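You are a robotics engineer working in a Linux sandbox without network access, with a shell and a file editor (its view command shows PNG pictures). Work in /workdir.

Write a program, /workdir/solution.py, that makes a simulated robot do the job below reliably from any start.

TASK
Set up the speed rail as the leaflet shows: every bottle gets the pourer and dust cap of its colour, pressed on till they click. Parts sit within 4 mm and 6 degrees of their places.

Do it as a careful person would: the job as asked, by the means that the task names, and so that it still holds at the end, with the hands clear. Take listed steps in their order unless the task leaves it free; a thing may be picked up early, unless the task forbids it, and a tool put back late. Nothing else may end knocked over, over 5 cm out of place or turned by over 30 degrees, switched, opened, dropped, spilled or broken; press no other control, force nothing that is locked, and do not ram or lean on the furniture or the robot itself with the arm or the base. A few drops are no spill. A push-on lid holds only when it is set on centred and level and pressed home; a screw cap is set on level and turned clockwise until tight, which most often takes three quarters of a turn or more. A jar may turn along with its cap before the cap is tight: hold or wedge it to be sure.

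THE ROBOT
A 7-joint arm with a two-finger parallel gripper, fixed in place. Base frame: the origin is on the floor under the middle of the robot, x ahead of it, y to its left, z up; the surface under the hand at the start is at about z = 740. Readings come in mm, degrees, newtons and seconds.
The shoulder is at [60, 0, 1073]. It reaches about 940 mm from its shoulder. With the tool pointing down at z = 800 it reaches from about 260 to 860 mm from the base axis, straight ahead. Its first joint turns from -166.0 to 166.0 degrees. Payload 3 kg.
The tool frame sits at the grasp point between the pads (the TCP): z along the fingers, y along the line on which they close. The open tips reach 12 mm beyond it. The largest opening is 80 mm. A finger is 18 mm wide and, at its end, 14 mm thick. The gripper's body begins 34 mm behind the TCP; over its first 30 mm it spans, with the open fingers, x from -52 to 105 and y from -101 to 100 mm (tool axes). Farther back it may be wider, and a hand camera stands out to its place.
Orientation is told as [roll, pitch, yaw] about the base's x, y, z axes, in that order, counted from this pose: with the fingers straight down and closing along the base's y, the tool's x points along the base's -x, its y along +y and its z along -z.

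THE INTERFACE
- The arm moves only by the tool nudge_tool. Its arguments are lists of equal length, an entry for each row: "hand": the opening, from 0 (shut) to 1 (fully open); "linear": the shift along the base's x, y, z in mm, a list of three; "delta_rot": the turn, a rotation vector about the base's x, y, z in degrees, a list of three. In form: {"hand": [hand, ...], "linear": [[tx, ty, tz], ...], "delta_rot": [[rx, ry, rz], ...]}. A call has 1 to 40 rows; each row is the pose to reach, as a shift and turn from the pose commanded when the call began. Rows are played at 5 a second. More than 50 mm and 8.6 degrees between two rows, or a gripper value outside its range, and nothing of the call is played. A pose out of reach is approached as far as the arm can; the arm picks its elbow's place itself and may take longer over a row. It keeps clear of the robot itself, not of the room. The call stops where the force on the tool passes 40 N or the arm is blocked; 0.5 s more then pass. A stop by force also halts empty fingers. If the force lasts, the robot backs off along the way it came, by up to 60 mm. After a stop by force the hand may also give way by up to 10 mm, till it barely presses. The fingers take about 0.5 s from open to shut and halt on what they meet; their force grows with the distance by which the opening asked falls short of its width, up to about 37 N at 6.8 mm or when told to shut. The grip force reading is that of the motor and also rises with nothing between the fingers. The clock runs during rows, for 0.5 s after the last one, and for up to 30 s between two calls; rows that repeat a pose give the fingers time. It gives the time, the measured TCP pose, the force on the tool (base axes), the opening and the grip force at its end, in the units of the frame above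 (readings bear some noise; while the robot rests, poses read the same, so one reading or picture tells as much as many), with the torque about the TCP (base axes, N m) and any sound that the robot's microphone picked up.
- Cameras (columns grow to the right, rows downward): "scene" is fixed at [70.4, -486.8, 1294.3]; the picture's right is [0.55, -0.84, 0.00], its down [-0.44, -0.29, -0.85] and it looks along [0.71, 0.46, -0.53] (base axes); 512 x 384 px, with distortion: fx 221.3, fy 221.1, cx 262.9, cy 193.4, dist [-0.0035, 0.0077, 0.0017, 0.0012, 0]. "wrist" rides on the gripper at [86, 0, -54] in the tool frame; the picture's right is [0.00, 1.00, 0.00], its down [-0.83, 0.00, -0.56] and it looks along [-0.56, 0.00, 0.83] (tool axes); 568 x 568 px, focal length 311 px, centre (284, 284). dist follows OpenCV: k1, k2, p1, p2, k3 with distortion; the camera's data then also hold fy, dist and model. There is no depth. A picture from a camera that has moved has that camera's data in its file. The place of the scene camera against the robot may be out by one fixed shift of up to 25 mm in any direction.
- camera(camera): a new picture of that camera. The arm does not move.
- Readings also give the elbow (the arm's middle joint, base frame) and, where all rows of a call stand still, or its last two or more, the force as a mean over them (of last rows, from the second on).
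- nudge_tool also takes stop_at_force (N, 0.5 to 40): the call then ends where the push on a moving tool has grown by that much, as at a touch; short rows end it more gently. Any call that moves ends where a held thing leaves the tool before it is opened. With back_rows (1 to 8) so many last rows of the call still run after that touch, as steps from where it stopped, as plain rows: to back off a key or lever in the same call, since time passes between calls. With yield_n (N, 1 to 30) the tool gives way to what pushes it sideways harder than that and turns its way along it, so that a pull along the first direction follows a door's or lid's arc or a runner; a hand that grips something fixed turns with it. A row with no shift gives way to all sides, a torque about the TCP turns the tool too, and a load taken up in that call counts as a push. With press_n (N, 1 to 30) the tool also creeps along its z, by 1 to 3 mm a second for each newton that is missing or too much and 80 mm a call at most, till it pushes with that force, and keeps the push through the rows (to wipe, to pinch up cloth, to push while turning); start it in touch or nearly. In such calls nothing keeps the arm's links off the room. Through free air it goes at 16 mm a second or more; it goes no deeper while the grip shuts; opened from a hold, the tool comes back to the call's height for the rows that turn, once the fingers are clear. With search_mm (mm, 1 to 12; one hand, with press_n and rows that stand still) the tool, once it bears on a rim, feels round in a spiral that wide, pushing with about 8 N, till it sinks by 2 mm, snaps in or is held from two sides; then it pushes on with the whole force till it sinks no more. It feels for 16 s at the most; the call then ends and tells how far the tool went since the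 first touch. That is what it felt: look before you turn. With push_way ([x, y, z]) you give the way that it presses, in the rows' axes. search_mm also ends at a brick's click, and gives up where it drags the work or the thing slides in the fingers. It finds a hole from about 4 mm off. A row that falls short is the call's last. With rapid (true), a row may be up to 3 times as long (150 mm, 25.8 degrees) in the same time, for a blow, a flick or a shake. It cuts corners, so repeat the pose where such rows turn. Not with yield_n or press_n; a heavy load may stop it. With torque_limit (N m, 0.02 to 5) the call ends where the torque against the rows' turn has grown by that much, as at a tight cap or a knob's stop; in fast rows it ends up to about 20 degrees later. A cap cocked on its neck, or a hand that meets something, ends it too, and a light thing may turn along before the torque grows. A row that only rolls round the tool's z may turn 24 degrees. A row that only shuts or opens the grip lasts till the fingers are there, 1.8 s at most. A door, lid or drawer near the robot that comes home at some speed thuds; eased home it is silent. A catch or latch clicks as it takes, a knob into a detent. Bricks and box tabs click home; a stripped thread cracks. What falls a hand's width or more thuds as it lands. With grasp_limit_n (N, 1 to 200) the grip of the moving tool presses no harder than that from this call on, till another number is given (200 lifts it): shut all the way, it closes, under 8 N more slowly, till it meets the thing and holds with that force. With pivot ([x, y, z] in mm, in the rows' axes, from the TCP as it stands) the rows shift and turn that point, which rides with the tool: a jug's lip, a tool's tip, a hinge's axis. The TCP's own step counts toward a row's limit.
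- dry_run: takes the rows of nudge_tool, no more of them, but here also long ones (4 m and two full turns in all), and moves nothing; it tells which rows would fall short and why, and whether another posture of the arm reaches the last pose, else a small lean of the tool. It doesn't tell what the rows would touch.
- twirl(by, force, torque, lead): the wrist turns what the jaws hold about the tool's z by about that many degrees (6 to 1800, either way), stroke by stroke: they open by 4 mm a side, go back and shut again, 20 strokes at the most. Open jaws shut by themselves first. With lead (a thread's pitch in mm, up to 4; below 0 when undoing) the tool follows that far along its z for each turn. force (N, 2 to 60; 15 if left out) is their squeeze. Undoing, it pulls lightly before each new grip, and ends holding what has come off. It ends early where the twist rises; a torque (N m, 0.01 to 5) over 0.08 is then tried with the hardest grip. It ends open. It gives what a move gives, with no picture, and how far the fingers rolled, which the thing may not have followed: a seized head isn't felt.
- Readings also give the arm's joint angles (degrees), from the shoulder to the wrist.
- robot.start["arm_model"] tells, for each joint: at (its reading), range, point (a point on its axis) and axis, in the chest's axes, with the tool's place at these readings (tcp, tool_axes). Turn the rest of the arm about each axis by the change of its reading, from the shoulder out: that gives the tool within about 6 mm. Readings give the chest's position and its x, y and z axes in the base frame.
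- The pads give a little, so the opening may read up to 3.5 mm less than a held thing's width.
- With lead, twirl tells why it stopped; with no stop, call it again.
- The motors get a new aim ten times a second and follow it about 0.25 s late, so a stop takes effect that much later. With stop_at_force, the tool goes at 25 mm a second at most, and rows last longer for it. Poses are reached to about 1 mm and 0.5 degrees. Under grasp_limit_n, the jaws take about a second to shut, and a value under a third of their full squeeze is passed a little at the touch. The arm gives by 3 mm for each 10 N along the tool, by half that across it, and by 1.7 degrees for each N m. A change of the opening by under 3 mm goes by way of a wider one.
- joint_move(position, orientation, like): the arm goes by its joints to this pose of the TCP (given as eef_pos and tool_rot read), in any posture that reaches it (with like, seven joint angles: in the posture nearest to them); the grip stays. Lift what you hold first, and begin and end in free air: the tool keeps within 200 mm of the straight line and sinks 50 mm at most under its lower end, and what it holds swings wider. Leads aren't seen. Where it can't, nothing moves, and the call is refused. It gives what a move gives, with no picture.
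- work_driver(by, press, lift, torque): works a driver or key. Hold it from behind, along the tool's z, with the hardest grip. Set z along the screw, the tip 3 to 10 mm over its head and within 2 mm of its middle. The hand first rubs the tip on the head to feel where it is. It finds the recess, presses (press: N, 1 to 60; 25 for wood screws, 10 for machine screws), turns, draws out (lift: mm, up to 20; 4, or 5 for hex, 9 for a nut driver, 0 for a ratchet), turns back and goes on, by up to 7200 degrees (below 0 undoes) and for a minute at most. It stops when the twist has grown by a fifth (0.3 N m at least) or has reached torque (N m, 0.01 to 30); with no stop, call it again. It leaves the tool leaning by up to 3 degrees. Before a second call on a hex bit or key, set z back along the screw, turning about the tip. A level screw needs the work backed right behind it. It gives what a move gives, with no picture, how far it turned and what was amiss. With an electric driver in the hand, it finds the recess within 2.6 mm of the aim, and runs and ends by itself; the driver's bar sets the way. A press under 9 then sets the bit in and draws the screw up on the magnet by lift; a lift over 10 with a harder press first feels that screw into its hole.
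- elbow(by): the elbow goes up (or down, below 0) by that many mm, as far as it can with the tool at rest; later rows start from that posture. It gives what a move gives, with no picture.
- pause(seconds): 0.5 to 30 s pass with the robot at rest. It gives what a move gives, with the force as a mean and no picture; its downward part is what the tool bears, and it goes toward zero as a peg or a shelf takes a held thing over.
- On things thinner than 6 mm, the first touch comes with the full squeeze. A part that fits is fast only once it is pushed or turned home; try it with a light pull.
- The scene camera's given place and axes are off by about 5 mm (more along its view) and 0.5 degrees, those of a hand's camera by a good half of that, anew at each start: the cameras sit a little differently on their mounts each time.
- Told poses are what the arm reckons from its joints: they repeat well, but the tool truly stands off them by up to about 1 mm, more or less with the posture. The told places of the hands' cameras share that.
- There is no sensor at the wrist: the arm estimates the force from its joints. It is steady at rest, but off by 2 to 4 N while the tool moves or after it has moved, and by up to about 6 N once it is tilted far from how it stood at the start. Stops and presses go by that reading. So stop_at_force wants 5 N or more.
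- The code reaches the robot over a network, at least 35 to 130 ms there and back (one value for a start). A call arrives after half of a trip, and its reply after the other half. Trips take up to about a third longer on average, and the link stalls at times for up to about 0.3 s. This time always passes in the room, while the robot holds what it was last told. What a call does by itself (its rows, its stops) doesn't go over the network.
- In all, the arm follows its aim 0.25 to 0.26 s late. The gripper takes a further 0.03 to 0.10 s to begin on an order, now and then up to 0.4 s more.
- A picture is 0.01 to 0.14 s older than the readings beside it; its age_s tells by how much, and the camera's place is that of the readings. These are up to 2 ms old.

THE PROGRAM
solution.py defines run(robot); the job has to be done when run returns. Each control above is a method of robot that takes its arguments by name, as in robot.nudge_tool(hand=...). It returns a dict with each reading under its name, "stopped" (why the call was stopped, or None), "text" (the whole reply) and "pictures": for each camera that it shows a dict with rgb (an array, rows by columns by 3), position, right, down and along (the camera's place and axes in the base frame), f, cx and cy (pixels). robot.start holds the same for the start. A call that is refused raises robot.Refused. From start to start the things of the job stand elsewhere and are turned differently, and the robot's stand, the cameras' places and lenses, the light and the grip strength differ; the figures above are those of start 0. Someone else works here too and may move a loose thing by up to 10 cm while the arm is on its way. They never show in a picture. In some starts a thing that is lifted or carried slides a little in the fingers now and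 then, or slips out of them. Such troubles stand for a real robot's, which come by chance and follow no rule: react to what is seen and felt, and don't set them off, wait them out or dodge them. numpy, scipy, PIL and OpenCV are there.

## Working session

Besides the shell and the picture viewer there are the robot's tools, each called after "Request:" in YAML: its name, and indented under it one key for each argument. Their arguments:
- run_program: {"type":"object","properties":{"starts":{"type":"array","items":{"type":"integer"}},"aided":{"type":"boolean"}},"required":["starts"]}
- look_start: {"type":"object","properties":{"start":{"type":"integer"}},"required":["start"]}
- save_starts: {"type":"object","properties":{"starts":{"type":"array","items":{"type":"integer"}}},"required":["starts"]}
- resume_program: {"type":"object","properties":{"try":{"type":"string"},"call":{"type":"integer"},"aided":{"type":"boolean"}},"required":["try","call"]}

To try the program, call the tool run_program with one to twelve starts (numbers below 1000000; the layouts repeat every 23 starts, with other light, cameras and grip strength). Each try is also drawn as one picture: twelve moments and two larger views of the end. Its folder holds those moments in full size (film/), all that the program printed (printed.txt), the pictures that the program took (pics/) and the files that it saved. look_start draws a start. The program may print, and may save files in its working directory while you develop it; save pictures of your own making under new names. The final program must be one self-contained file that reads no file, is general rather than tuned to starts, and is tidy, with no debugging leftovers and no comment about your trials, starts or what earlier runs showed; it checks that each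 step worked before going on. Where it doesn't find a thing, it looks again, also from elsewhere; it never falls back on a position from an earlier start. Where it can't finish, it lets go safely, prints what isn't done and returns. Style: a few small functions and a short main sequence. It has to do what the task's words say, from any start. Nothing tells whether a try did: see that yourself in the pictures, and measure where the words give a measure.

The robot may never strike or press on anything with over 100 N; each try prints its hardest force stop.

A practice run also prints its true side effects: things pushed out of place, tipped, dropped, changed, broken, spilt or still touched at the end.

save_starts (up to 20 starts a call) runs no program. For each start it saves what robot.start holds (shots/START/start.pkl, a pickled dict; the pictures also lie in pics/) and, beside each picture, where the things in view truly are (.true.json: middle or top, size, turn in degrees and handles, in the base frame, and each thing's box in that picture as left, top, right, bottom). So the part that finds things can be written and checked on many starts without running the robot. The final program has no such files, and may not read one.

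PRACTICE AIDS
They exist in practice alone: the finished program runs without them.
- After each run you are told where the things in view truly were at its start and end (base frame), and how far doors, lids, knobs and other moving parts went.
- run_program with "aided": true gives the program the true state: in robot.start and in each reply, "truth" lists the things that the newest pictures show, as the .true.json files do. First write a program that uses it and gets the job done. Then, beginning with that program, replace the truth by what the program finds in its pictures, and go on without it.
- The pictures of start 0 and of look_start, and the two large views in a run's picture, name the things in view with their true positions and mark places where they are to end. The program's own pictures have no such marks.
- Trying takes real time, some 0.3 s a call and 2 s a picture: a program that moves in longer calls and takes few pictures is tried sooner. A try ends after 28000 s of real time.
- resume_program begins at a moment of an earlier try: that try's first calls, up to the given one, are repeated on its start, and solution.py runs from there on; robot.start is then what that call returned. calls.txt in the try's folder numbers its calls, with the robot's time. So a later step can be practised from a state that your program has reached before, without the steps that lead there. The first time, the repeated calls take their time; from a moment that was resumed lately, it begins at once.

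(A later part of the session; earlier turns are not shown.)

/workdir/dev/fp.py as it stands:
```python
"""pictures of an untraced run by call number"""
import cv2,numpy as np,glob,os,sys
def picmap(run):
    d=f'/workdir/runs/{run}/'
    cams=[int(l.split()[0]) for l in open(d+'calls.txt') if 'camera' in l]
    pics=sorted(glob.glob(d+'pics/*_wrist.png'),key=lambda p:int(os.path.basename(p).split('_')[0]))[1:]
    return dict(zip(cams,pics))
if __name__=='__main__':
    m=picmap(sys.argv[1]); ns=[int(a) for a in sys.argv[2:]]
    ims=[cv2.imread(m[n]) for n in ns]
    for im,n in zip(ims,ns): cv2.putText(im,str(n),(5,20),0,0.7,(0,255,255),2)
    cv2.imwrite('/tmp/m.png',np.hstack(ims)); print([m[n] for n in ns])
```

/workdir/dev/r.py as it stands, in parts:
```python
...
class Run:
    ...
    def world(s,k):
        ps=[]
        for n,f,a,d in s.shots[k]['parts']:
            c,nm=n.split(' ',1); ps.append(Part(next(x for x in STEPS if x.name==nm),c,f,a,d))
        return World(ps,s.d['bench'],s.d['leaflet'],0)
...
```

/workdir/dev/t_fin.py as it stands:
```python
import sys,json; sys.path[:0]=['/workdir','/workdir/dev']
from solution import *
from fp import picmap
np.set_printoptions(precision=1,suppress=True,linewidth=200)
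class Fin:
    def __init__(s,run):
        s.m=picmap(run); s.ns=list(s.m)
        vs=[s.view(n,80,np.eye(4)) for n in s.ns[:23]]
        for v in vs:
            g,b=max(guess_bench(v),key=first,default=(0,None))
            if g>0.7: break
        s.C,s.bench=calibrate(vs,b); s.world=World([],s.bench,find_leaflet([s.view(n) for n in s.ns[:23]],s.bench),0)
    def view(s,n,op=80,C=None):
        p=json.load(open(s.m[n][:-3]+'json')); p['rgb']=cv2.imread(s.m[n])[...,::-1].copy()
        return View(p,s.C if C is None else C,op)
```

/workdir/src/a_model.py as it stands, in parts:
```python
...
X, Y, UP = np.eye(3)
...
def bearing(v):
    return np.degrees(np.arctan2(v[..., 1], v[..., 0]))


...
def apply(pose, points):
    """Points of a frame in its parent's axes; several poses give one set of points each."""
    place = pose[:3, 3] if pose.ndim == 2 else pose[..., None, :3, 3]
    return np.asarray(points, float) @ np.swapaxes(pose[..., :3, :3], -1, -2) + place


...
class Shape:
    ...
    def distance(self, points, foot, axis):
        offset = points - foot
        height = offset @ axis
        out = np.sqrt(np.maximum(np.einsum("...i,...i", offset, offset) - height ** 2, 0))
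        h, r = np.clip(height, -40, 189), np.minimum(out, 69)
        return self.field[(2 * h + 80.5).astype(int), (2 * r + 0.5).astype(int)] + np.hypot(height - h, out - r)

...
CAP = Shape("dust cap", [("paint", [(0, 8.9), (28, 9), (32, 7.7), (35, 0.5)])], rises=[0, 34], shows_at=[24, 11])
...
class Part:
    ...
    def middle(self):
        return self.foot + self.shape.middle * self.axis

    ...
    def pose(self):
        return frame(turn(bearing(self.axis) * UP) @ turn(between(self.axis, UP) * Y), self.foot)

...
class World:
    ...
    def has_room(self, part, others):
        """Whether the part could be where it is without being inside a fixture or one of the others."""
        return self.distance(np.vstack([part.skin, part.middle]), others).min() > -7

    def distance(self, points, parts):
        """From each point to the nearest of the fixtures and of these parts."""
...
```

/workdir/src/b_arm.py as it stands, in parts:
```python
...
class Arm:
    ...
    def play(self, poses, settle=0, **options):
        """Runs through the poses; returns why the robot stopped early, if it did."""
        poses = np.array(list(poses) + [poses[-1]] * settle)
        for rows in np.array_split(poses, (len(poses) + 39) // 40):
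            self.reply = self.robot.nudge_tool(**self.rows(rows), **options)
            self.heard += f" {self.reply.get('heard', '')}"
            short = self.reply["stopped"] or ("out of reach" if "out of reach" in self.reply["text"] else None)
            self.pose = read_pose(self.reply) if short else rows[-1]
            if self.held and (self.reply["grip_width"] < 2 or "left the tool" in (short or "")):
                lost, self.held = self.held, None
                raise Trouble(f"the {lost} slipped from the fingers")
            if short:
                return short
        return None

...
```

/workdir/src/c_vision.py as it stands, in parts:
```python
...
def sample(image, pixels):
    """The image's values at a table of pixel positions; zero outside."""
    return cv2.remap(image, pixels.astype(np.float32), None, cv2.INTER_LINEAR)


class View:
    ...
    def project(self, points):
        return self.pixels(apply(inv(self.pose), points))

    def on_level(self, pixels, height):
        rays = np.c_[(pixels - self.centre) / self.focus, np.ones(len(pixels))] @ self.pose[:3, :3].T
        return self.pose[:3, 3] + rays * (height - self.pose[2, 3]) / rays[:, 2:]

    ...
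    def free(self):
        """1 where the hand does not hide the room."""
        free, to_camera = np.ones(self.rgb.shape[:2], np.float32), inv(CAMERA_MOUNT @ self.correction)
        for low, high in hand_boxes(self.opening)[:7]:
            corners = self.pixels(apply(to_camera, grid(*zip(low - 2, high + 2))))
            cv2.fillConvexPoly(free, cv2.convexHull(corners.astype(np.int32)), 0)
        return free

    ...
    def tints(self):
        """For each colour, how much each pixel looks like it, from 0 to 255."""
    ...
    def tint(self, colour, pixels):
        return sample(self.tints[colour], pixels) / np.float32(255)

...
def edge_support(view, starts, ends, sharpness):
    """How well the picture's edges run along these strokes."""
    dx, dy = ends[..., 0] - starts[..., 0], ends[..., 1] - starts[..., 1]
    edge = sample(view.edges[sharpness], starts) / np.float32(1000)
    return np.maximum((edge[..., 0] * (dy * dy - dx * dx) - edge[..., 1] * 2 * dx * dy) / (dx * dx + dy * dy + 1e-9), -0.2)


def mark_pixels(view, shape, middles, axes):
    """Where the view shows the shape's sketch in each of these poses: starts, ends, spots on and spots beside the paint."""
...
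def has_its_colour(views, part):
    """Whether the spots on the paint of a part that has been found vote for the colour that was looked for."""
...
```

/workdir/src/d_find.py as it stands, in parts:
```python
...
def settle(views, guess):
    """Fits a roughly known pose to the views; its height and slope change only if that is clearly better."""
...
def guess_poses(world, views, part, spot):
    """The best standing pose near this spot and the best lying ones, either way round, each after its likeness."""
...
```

```bash
cd /workdir && cat > /tmp/a1.py <<'E'
import sys; sys.path[:0]=['/workdir/dev']
from t_fin import *
F=Fin('034_start920011')
print(F.bench[:3,3],bearing(F.bench[:3,0]),F.world.leaflet[:3,3])
P=np.array([733,-144,768.])
ims=[]
for n in F.ns:
    v=F.view(n)
    px=v.project(P[None])[0]
    d=norm(v.pose[:3,3]-P)
    if 30<px[0]<538 and 30<px[1]<538 and apply(inv(v.pose),P[None])[0,2]>0 and v.free[int(px[1]),int(px[0])]>.5:
        r=int(60*311/d)
        im=cv2.getRectSubPix(v.rgb if v.rgb.dtype==np.uint8 else np.uint8(np.clip(v.rgb,0,255)),(2*r,2*r),tuple(map(float,px)))
        im=cv2.resize(im,(160,160))[...,::-1].copy()
        cv2.putText(im,str(n),(3,14),0,.5,(255,0,0),1); ims.append(im)
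print(len(ims))
k=max(1,len(ims)//48)
ims=(ims[:24]+ims[24::max(1,(len(ims)-24)//24)])[:48]
while len(ims)%8: ims.append(0*ims[0])
cv2.imwrite('/tmp/m.png',np.vstack([np.hstack(ims[i:i+8]) for i in range(0,len(ims),8)]))
E
python /tmp/a1.py
```

```text
[ 659.9 -119.6    0. ] 0.06829766572013024 [ 804.  -113.6  740. ]
147
```

View /tmp/m.png

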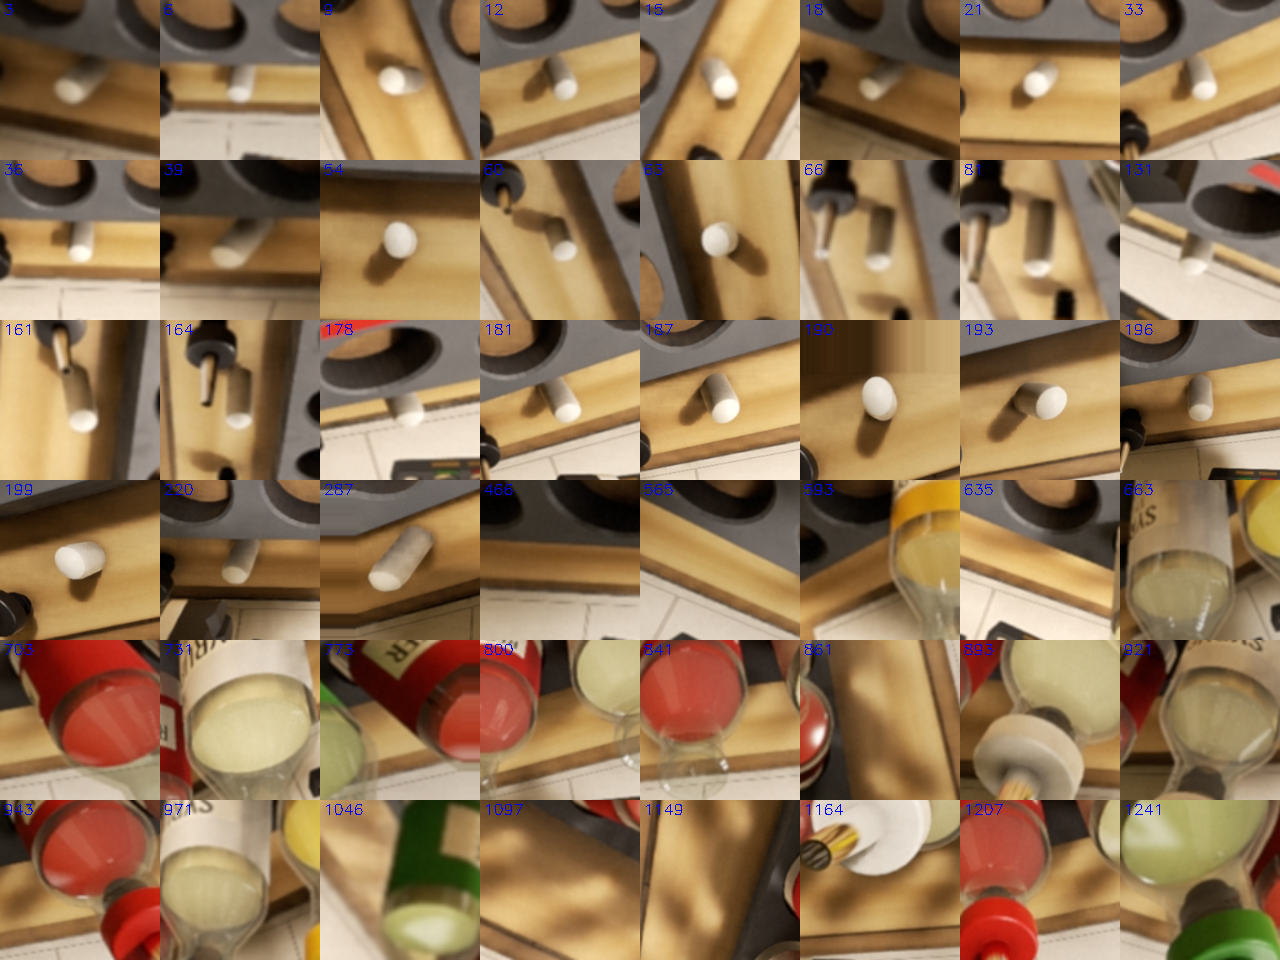

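```bash
cd /workdir && cat > /tmp/a2.py <<'E'
import sys; sys.path[:0]=['/workdir/dev']
from fp import *
import json
m=picmap(sys.argv[1]); a,b=map(int,sys.argv[2:4])
ims=[]
for n in m:
    if a<=n<=b:
        im=cv2.resize(cv2.imread(m[n]),(200,200),interpolation=cv2.INTER_AREA); cv2.putText(im,str(n),(3,14),0,.5,(255,255,0),1); ims.append(im)
while len(ims)%8: ims.append(0*ims[0])
cv2.imwrite('/tmp/m.png',np.vstack([np.hstack(ims[i:i+8]) for i in range(0,len(ims),8)])); print(len(ims))
E
python /tmp/a2.py 034_start920011 340 480
```

```text
32
```

View /tmp/m.png

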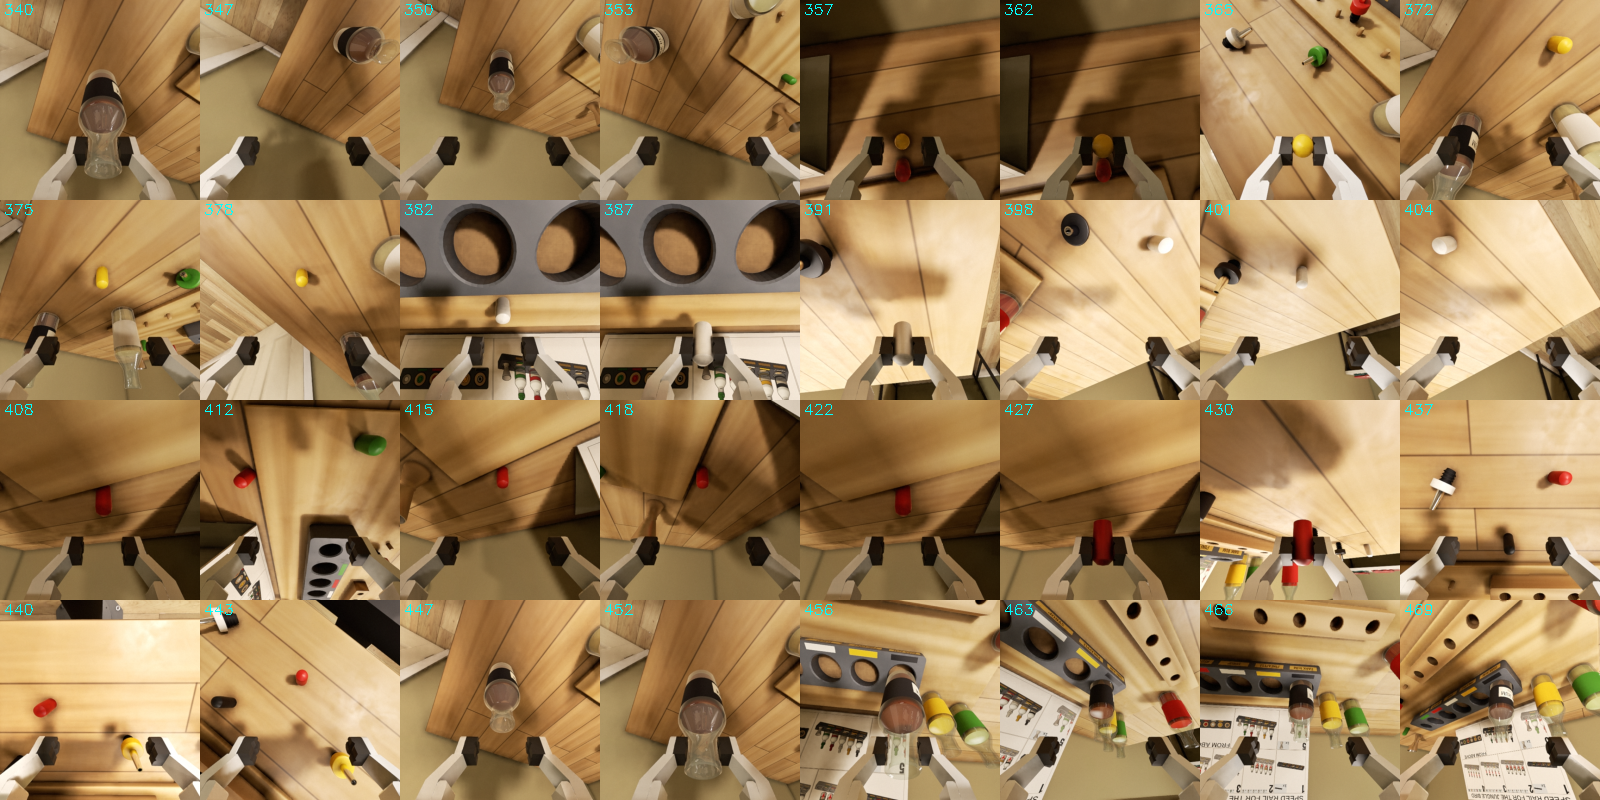

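```bash
cd /workdir && cat > /tmp/a3.py <<'E'
import sys; sys.path[:0]=['/workdir/dev']
from t_fin import *
F=Fin('034_start920011')
vs=[F.view(n) for n in (398,401,404)]
P=vs[1].on_level(np.array([[101*2.84,76*2.84]]),757)[0]; print(P)
part=Part(CAP,'white',P*(1,1,0)+740*UP,UP)
finds=[settle(vs,g) for _,g in [(1,part),*guess_poses(F.world,vs,part,P)]]
for s,f in finds: print(round(s,2),f.foot,f.axis,has_its_colour(vs,f))
part=max(finds,key=first)[1]
ims=[]
for n in F.ns:
    if n<398: continue
    v=F.view(n)
    px=v.project(P[None])[0]
    d=norm(v.pose[:3,3]-P)
    if 20<px[0]<548 and 20<px[1]<548 and apply(inv(v.pose),P[None])[0,2]>0 and v.free[int(px[1]),int(px[0])]>.5:
        r=int(60*311/d)
        for src in (v.rgb[...,::-1].copy(),cv2.cvtColor(v.tints['white'],cv2.COLOR_GRAY2BGR)):
            im=cv2.getRectSubPix(src,(2*r,2*r),tuple(map(float,px)))
            im=cv2.resize(im,(160,160))
            cv2.putText(im,str(n),(3,14),0,.5,(255,0,0),1); ims.append(im)
print(len(ims))
ims=ims[:60]
while len(ims)%10: ims.append(0*ims[0])
cv2.imwrite('/tmp/m.png',np.vstack([np.hstack(ims[i:i+10]) for i in range(0,len(ims),10)]))
E
python /tmp/a3.py
```

```text
[338.6 336.4 757. ]
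0.42 [340.1 339.5 740. ] [0. 0. 1.] True
0.43 [340.1 339.5 740. ] [ 0. -0.  1.] True
0.31 [347.5 334.6 754.2] [-0.6  0.4  0.6] True
0.29 [334.3 348.2 752.2] [ 0.5 -0.7  0.6] True
44
```

View /tmp/m.png

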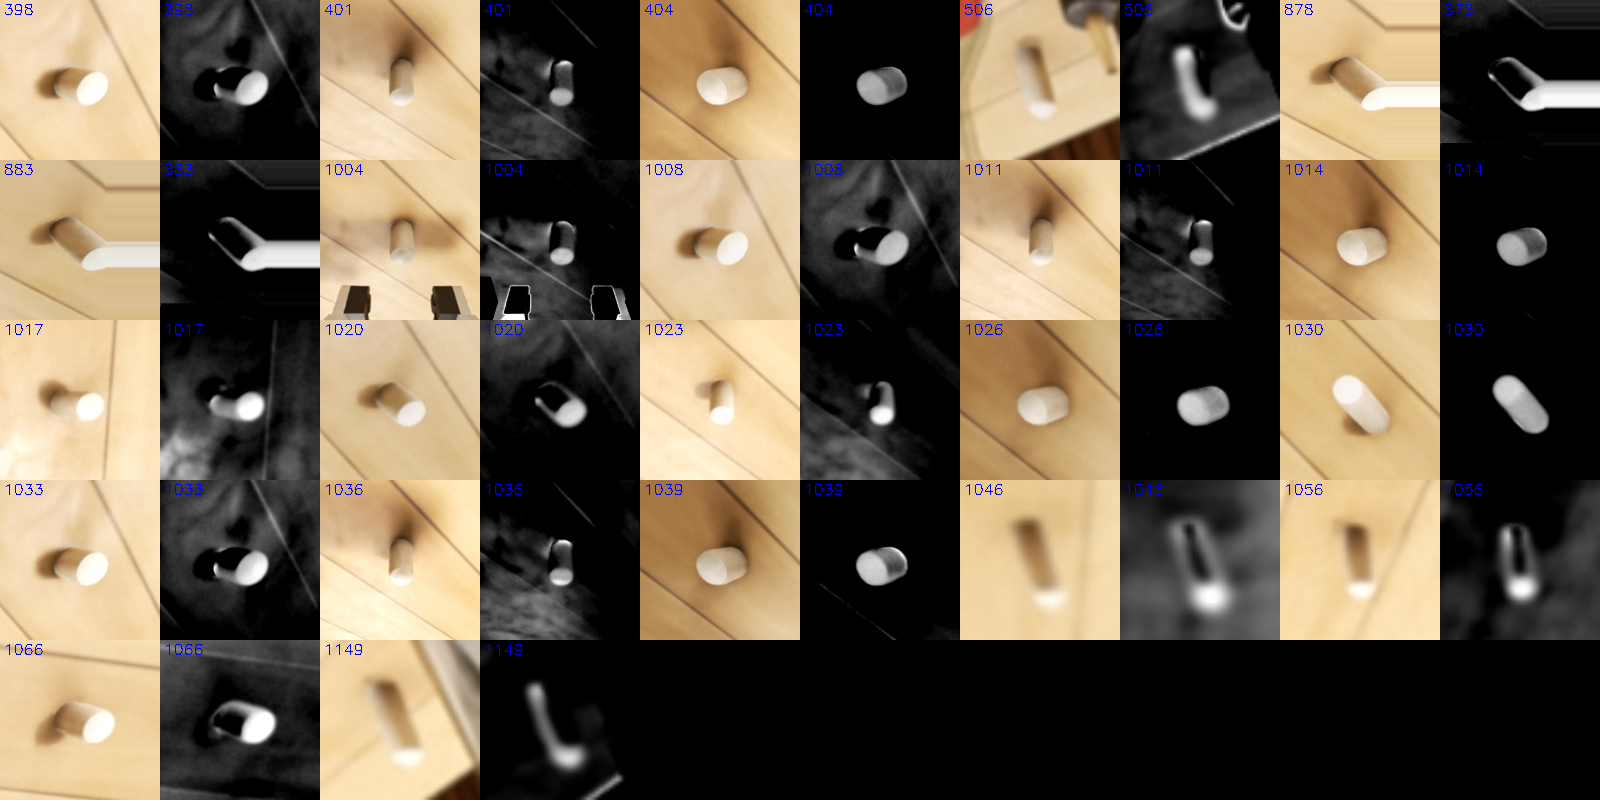

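```bash
cd /workdir && cat > /tmp/a4.py <<'E'
import sys; sys.path[:0]=['/workdir/dev']
from t_fin import *
F=Fin('034_start920011')
part=Part(CAP,'white',np.array([340.1,339.5,740]),UP)
def detail(vs,f):
    out=[]
    for v in vs:
        s,e,*sp=mark_pixels(v,f.shape,f.middle[None],f.axis[None])
        out.append([round(float(x),2) for x in (edge_support(v,s,e,2).mean(),v.tint(f.colour,sp[0]).mean(),v.tint(f.colour,sp[1]).mean())])
    return out
for ns in [(398,401,404),(1004,),(1008,1011,1014),(1017,1020,1023,1026,1030),(1033,1036,1039)]:
    vs=[F.view(n) for n in ns]
    s,f=settle(vs,part); print(ns,round(s,3),f.foot,has_its_colour(vs,f),detail(vs,f))
E
python /tmp/a4.py; python /tmp/a2.py 034_start920011 1140 1369
```

```text
(398, 401, 404) 0.425 [340.1 339.5 740. ] True [[0.54, 0.1, 0.09], [0.58, 0.19, 0.1], [0.89, 0.39, 0.0]]
(1004,) 0.353 [340.  345.3 731.2] True [[0.39, 0.51, 0.14]]
(1008, 1011, 1014) 0.374 [340.3 339.5 740. ] True [[0.5, 0.12, 0.11], [0.53, 0.16, 0.1], [0.88, 0.34, 0.0]]
(1017, 1020, 1023, 1026, 1030) 0.606 [340.  339.5 740. ] True [[0.48, 0.35, 0.14], [0.51, 0.03, 0.01], [0.63, 0.25, 0.09], [0.95, 0.59, 0.0], [0.88, 0.66, 0.0]]
(1033, 1036, 1039) 0.392 [340.3 339.4 740. ] True [[0.53, 0.11, 0.11], [0.57, 0.14, 0.12], [0.85, 0.39, 0.0]]
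56
```

View /tmp/m.png

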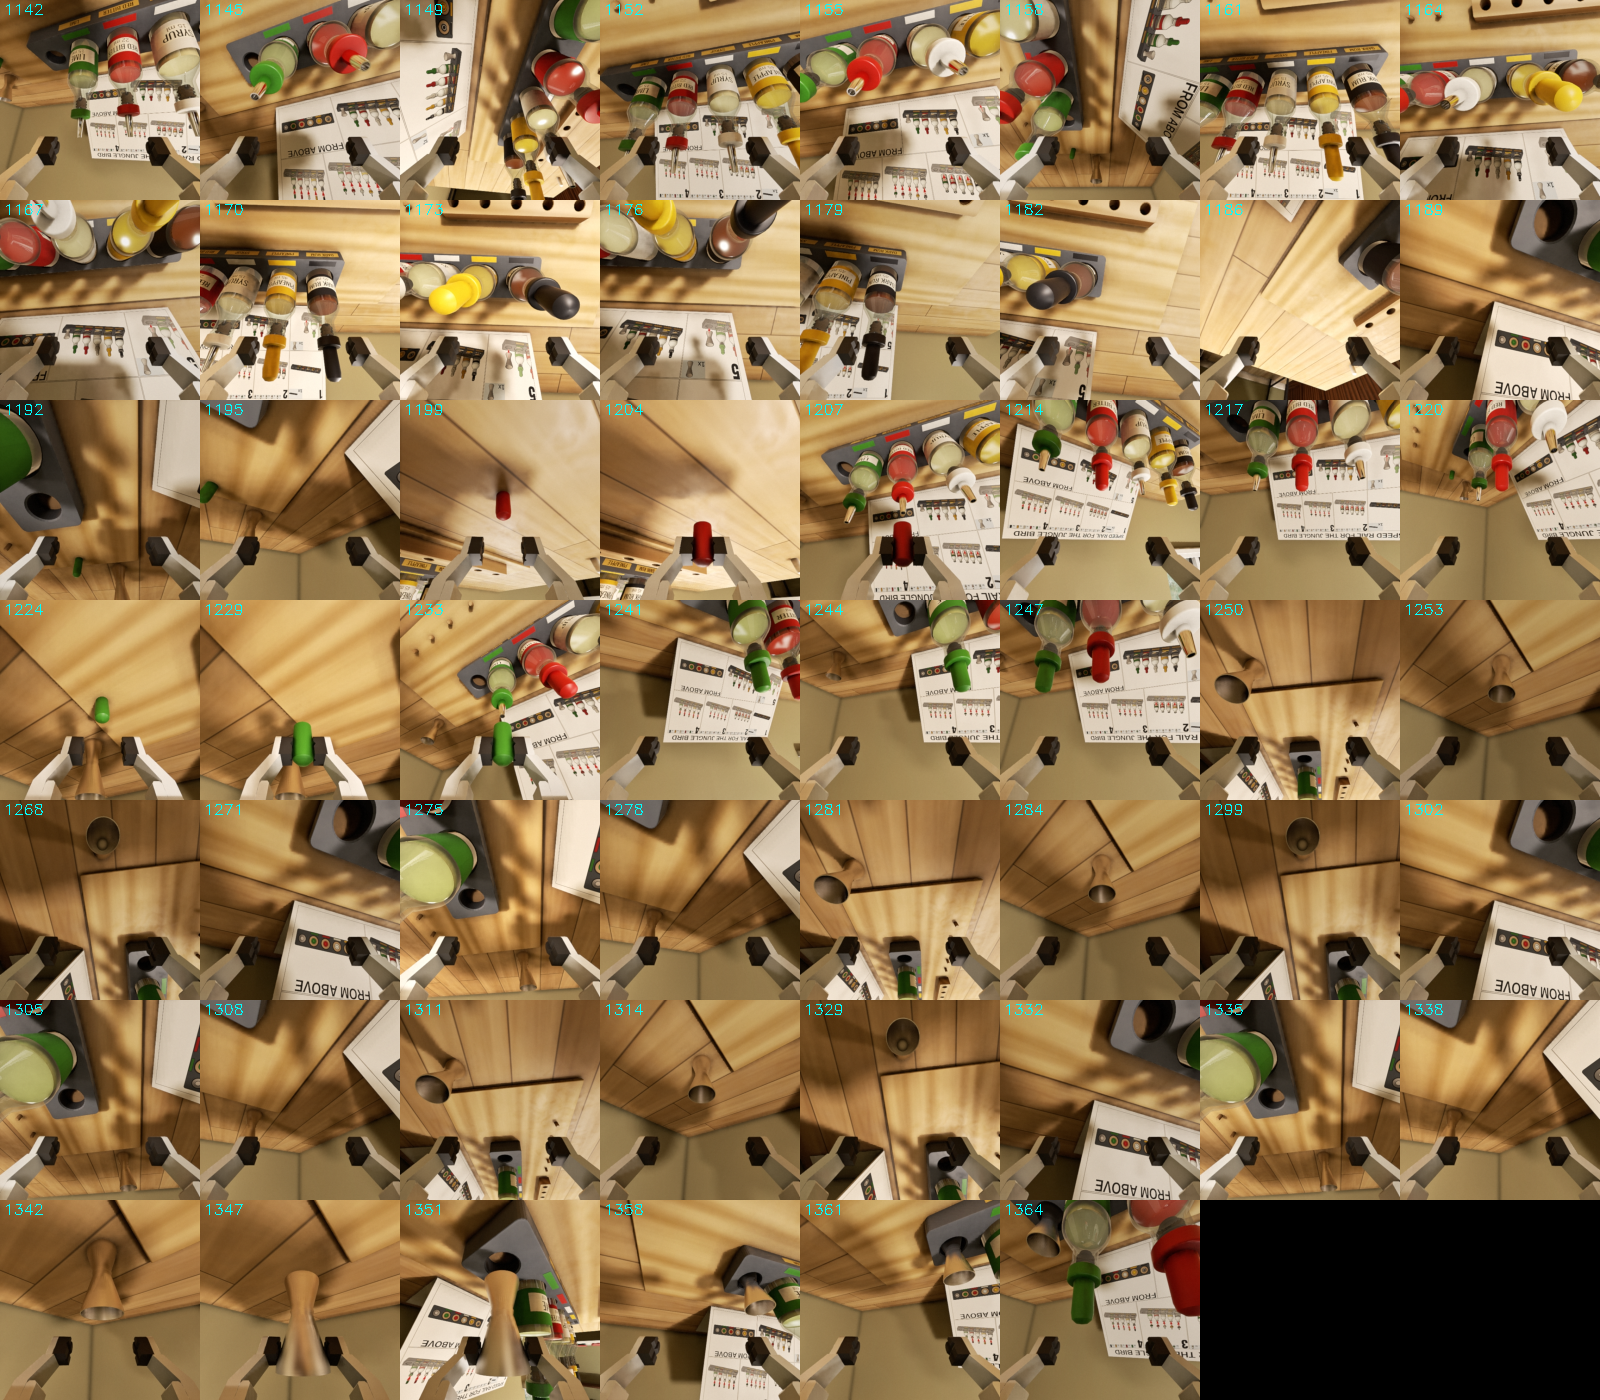

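```bash
cd /workdir && cat > /tmp/a5.py <<'E'
import sys; sys.path[:0]=['/workdir/dev']
from t_fin import *
F=Fin('034_start920011')
def detail(vs,f):
    out=[]
    for v in vs:
        s,e,*sp=mark_pixels(v,f.shape,f.middle[None],f.axis[None])
        out.append([round(float(x),2) for x in (edge_support(v,s,e,2).mean(),v.tint(f.colour,sp[0]).mean(),v.tint(f.colour,sp[1]).mean(),sample(v.free,s).mean())])
    return out
ims=[]
for ns in [(1189,1192,1195),(1271,1275,1278),(1332,1335,1338)]:
    vs=[F.view(n) for n in ns]
    best=[]
    for x,y in product(range(720,830,15),range(-360,-280,15)):
        P=np.array([x,y,760.]); part=Part(CAP,'white',P-17*UP,UP)
        best+=[g for g in guess_poses(F.world,vs,part,P)]
    best.sort(key=first,reverse=True)
    finds=sorted([settle(vs,g) for _,g in best[:14]],key=first,reverse=True)
    for s,f in finds[:6]: print(ns,round(s,3),f.foot,f.axis,has_its_colour(vs,f),F.world.has_room(f,[]),round(F.world.distance(np.vstack([f.skin,f.middle]),[]).min(),1),detail(vs,f))
    f=[f for s,f in finds if F.world.has_room(f,[])]
    row=[]
    for v in vs:
        im=v.rgb[...,::-1].copy()
        if f:
            for p in mark_pixels(v,CAP,f[0].middle[None],f[0].axis[None])[0][0]: cv2.circle(im,tuple(map(int,p)),1,(255,0,0),-1)
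        row.append(im)
    ims.append(np.hstack(row))
cv2.imwrite('/tmp/m.png',np.vstack(ims[:2]))
E
python /tmp/a5.py
```

```text
(1189, 1192, 1195) 0.417 [ 812.5 -320.   745.8] [-0.1  1.   0.1] True True -4.0 [[0.52, 1.0, 0.5, 1.0], [0.34, 1.0, 0.59, 1.0], [0.43, 1.0, 0.59, 1.0]]
(1189, 1192, 1195) 0.417 [ 812.5 -320.   745.9] [-0.1  1.   0.1] True True -4.0 [[0.52, 1.0, 0.5, 1.0], [0.33, 1.0, 0.59, 1.0], [0.43, 1.0, 0.59, 1.0]]
(1189, 1192, 1195) 0.403 [ 812.8 -287.3  746.1] [-0.1 -1.   0.1] True True -4.0 [[0.5, 1.0, 0.58, 1.0], [0.31, 1.0, 0.43, 1.0], [0.37, 1.0, 0.5, 1.0]]
(1189, 1192, 1195) 0.402 [ 812.7 -287.3  746.2] [-0.1 -1.   0.1] True True -4.0 [[0.5, 1.0, 0.58, 1.0], [0.31, 1.0, 0.43, 1.0], [0.37, 1.0, 0.5, 1.0]]
(1189, 1192, 1195) 0.37 [ 802.4 -311.5  745.6] [ 0.8 -0.1  0.5] True True -4.0 [[0.42, 1.0, 0.51, 1.0], [0.16, 1.0, 0.48, 1.0], [0.5, 1.0, 0.55, 1.0]]
(1189, 1192, 1195) 0.37 [ 802.5 -311.6  745.6] [ 0.8 -0.1  0.5] True True -4.0 [[0.42, 1.0, 0.51, 1.0], [0.16, 1.0, 0.48, 1.0], [0.5, 1.0, 0.55, 1.0]]
(1271, 1275, 1278) 0.441 [ 812.5 -320.   745.7] [-0.   1.   0.1] True True -4.0 [[0.53, 1.0, 0.47, 1.0], [0.4, 1.0, 0.61, 1.0], [0.46, 1.0, 0.61, 1.0]]
(1271, 1275, 1278) 0.441 [ 812.5 -320.   745.7] [-0.   1.   0.1] True True -4.0 [[0.53, 1.0, 0.47, 1.0], [0.4, 1.0, 0.61, 1.0], [0.46, 1.0, 0.61, 1.0]]
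(1271, 1275, 1278) 0.411 [ 813.  -287.4  745.7] [-0.1 -1.   0.1] True True -4.0 [[0.49, 1.0, 0.56, 1.0], [0.35, 1.0, 0.46, 1.0], [0.39, 1.0, 0.5, 1.0]]
(1271, 1275, 1278) 0.388 [ 801.9 -311.3  746.4] [ 0.8 -0.1  0.5] True True -3.9 [[0.42, 1.0, 0.48, 1.0], [0.24, 1.0, 0.54, 1.0], [0.49, 1.0, 0.56, 1.0]]
(1271, 1275, 1278) 0.388 [ 801.9 -311.3  746.4] [ 0.8 -0.1  0.5] True True -3.9 [[0.42, 1.0, 0.48, 1.0], [0.24, 1.0, 0.54, 1.0], [0.49, 1.0, 0.56, 1.0]]
(1271, 1275, 1278) 0.372 [ 816.1 -290.4  740.3] [-0.3 -0.9  0.4] True False -7.6 [[0.36, 1.0, 0.55, 1.0], [0.3, 1.0, 0.58, 1.0], [0.45, 1.0, 0.55, 1.0]]
(1332, 1335, 1338) 0.434 [ 812.6 -319.9  746. ] [-0.1  1.   0.1] True True -4.0 [[0.53, 1.0, 0.43, 1.0], [0.37, 1.0, 0.6, 1.0], [0.44, 1.0, 0.6, 1.0]]
(1332, 1335, 1338) 0.434 [ 812.6 -319.9  746. ] [-0.1  1.   0.1] True True -4.0 [[0.53, 1.0, 0.43, 1.0], [0.37, 1.0, 0.6, 1.0], [0.44, 1.0, 0.6, 1.0]]
(1332, 1335, 1338) 0.41 [ 812.7 -287.4  746.2] [-0.1 -1.   0.1] True True -4.0 [[0.5, 1.0, 0.53, 1.0], [0.34, 1.0, 0.45, 1.0], [0.38, 1.0, 0.52, 1.0]]
(1332, 1335, 1338) 0.39 [ 802.9 -311.7  745. ] [ 0.8 -0.1  0.5] True True -4.0 [[0.46, 1.0, 0.48, 1.0], [0.22, 1.0, 0.53, 1.0], [0.48, 1.0, 0.56, 1.0]]
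(1332, 1335, 1338) 0.389 [ 802.9 -311.7  745. ] [ 0.8 -0.1  0.5] True True -4.0 [[0.45, 1.0, 0.48, 1.0], [0.22, 1.0, 0.53, 1.0], [0.48, 1.0, 0.56, 1.0]]
(1332, 1335, 1338) 0.38 [ 815.8 -290.2  741.1] [-0.3 -0.9  0.4] True True -6.8 [[0.4, 1.0, 0.52, 1.0], [0.28, 1.0, 0.58, 1.0], [0.46, 1.0, 0.55, 1.0]]
```

View /tmp/m.png

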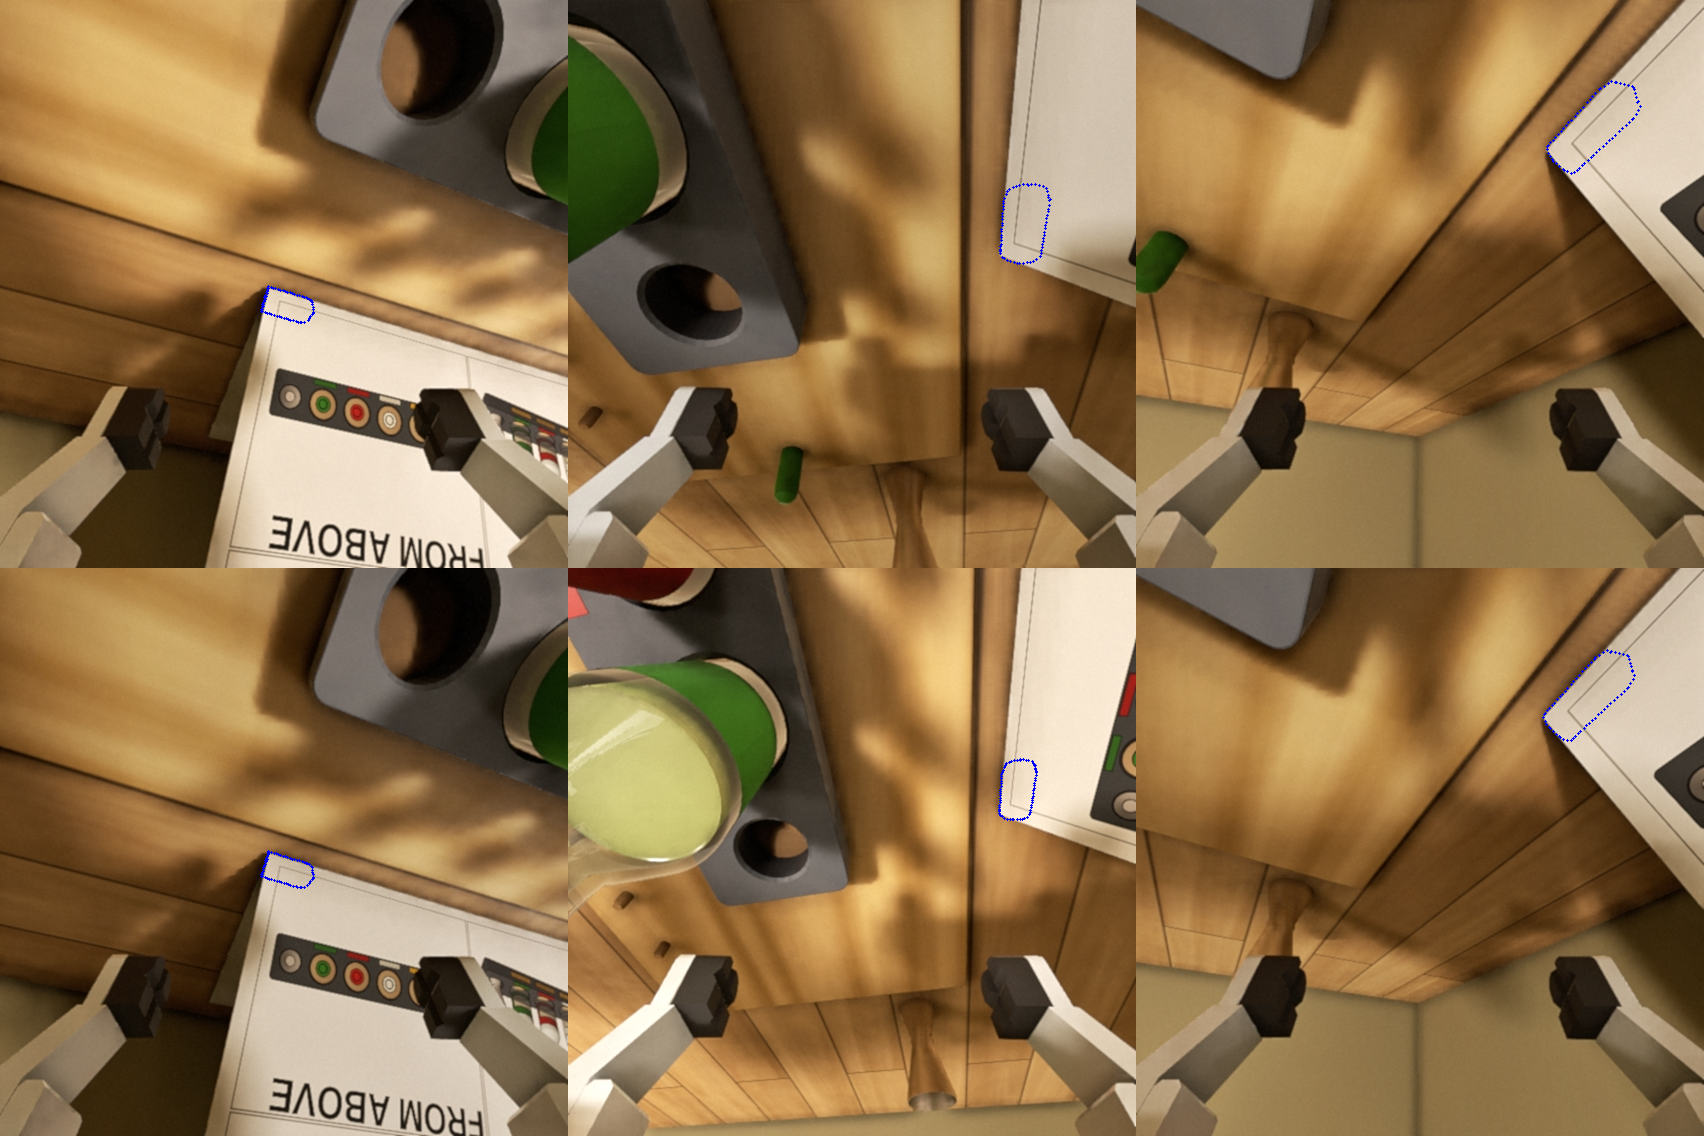

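```bash
cd /workdir && cat runs/033_start920019/printed.txt; python - <<'E'
import sys; sys.path[:0]=['/workdir/dev']
from fp import *
m=picmap('033_start920019'); ns=list(m)
# pictures followed by a gap of 5 calls with no dry_run = picks
L=[l.split() for l in open('runs/033_start920019/calls.txt')]
name={int(l[0]):l[3] for l in L}; t={int(l[0]):l[1] for l in L}
picks=[n for n in ns if all(name.get(n+k)=='nudge_tool' for k in (1,2,3))]
print([(n,t[n]) for n in picks])
ims=[]
for n in picks:
    im=cv2.resize(cv2.imread(m[n]),(150,150),interpolation=cv2.INTER_AREA); cv2.putText(im,str(n),(3,14),0,.5,(255,255,0),1); ims.append(im)
while len(ims)%11: ims.append(0*ims[0])
cv2.imwrite('/tmp/m.png',np.vstack([np.hstack(ims[i:i+11]) for i in range(0,len(ims),11)]))
E
```

```text
Trying again: the black pourer does not go on.
The speed rail is set up.
[(241, '297.0'), (249, '312.5'), (266, '334.9'), (274, '352.2'), (330, '438.2'), (339, '456.9'), (357, '494.6'), (367, '516.8'), (384, '539.2'), (393, '558.4'), (431, '608.2'), (439, '620.5'), (477, '669.1'), (485, '684.8'), (544, '765.5'), (552, '781.4'), (615, '874.2'), (623, '890.9'), (684, '973.1'), (693, '995.1'), (751, '1062.1'), (759, '1072.0'), (845, '1183.2'), (854, '1201.7'), (998, '1372.0'), (1006, '1386.6'), (1023, '1410.5'), (1031, '1425.2'), (1049, '1451.1'), (1057, '1466.5'), (1074, '1489.5'), (1082, '1502.4'), (1318, '1849.0'), (1326, '1862.8'), (1343, '1892.7'), (1352, '1911.1'), (1370, '1935.6'), (1378, '1949.7'), (1896, '2617.8'), (1905, '2630.1'), (1991, '2728.1'), (1999, '2741.5'), (2176, '2926.3'), (2184, '2942.9'), (2232, '3017.6'), (2242, '3041.1'), (2261, '3071.6'), (2269, '3087.8'), (2286, '3110.4'), (2294, '3126.4'), (2311, '3147.2'), (2319, '3159.6'), (2337, '3182.8'), (2345, '3195.7'), (2363, '3220.3'),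 (2371, '3235.8'), (2389, '3264.8'), (2397, '3281.3')]
```

View /tmp/m.png

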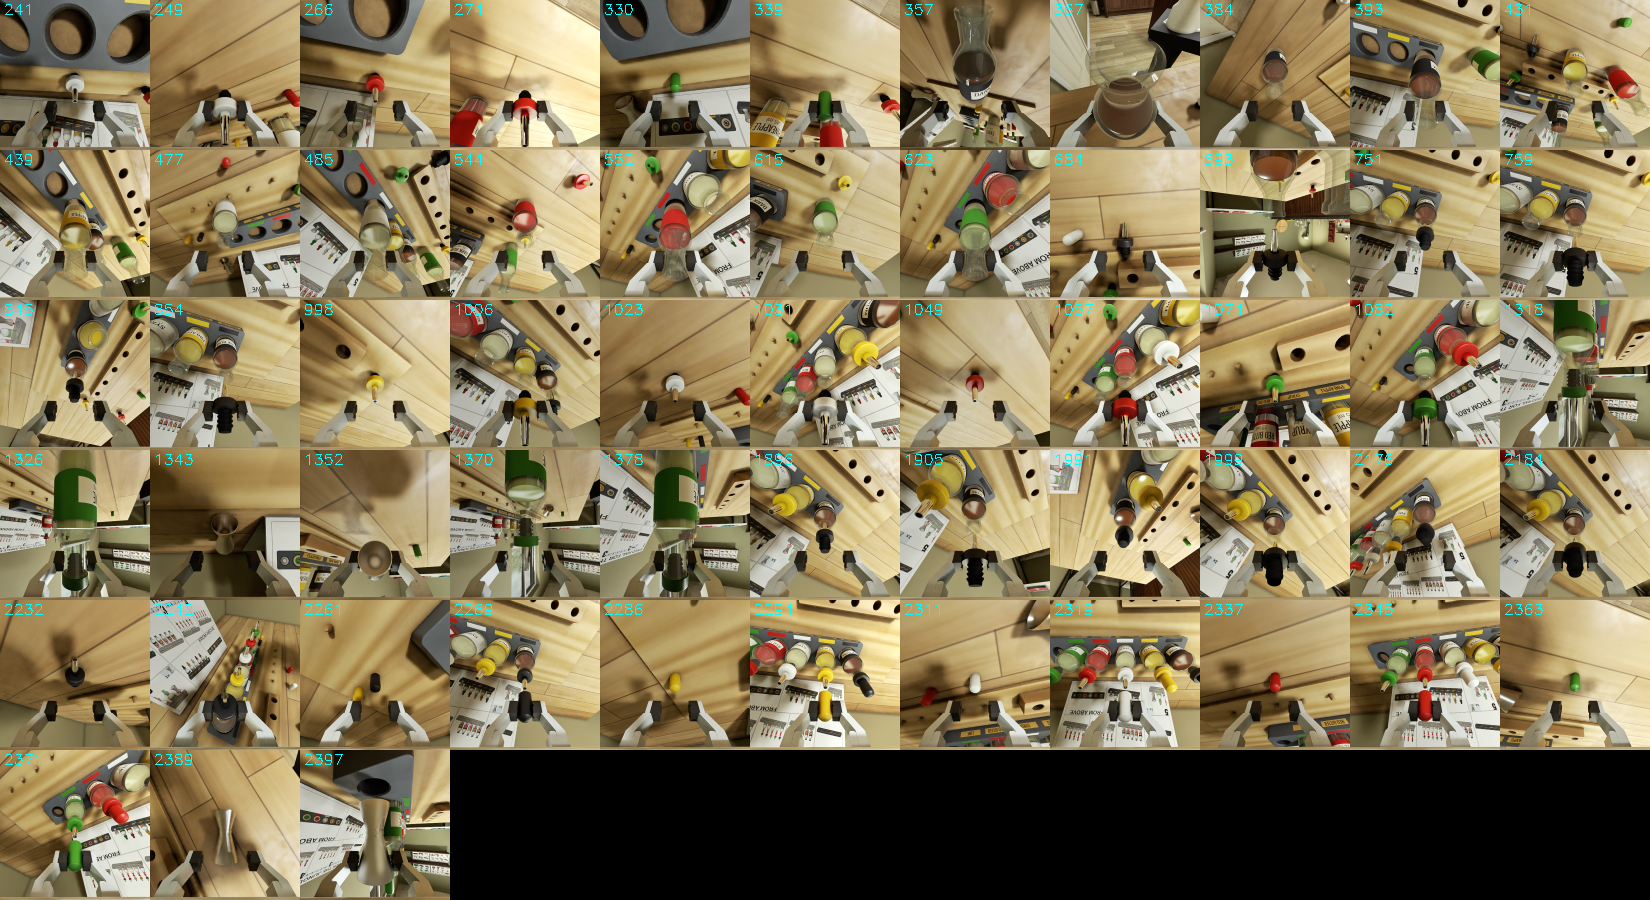

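```bash
cd /workdir && cat > /tmp/a6.py <<'E'
import sys; sys.path[:0]=['/workdir/dev']
from t_fin import *
F=Fin('033_start920019')
def detail(vs,f):
    out=[]
    for v in vs:
        s,e,*sp=mark_pixels(v,f.shape,f.middle[None],f.axis[None])
        out.append([round(float(x),2) for x in (edge_support(v,s,e,2).mean(),v.tint(f.colour,sp[0]).mean(),v.tint(f.colour,sp[1]).mean())])
    return out
P=F.view(684).on_level(np.array([[(1423-1350)*568/150,(243-150)*568/150]]),756)[0]; print(P,apply(inv(F.bench),P))
close=[]
for n in F.ns:
    if n>684: break
    v=F.view(n); px=v.project(P[None])[0]; d=norm(v.pose[:3,3]-P)
    if 20<px[0]<548 and 20<px[1]<400 and apply(inv(v.pose),P[None])[0,2]>0 and d<260: close.append((n,round(d)))
print(close)
E
python /tmp/a6.py
```

```text
[357.8 380.5 756. ] [-187.3   35.7  756. ]
[(146, 186), (158, 220), (161, 196), (164, 159), (186, 184), (189, 189), (192, 188), (431, 250), (436, 251), (449, 212), (470, 212), (492, 254), (513, 253), (534, 254), (684, 149)]
```

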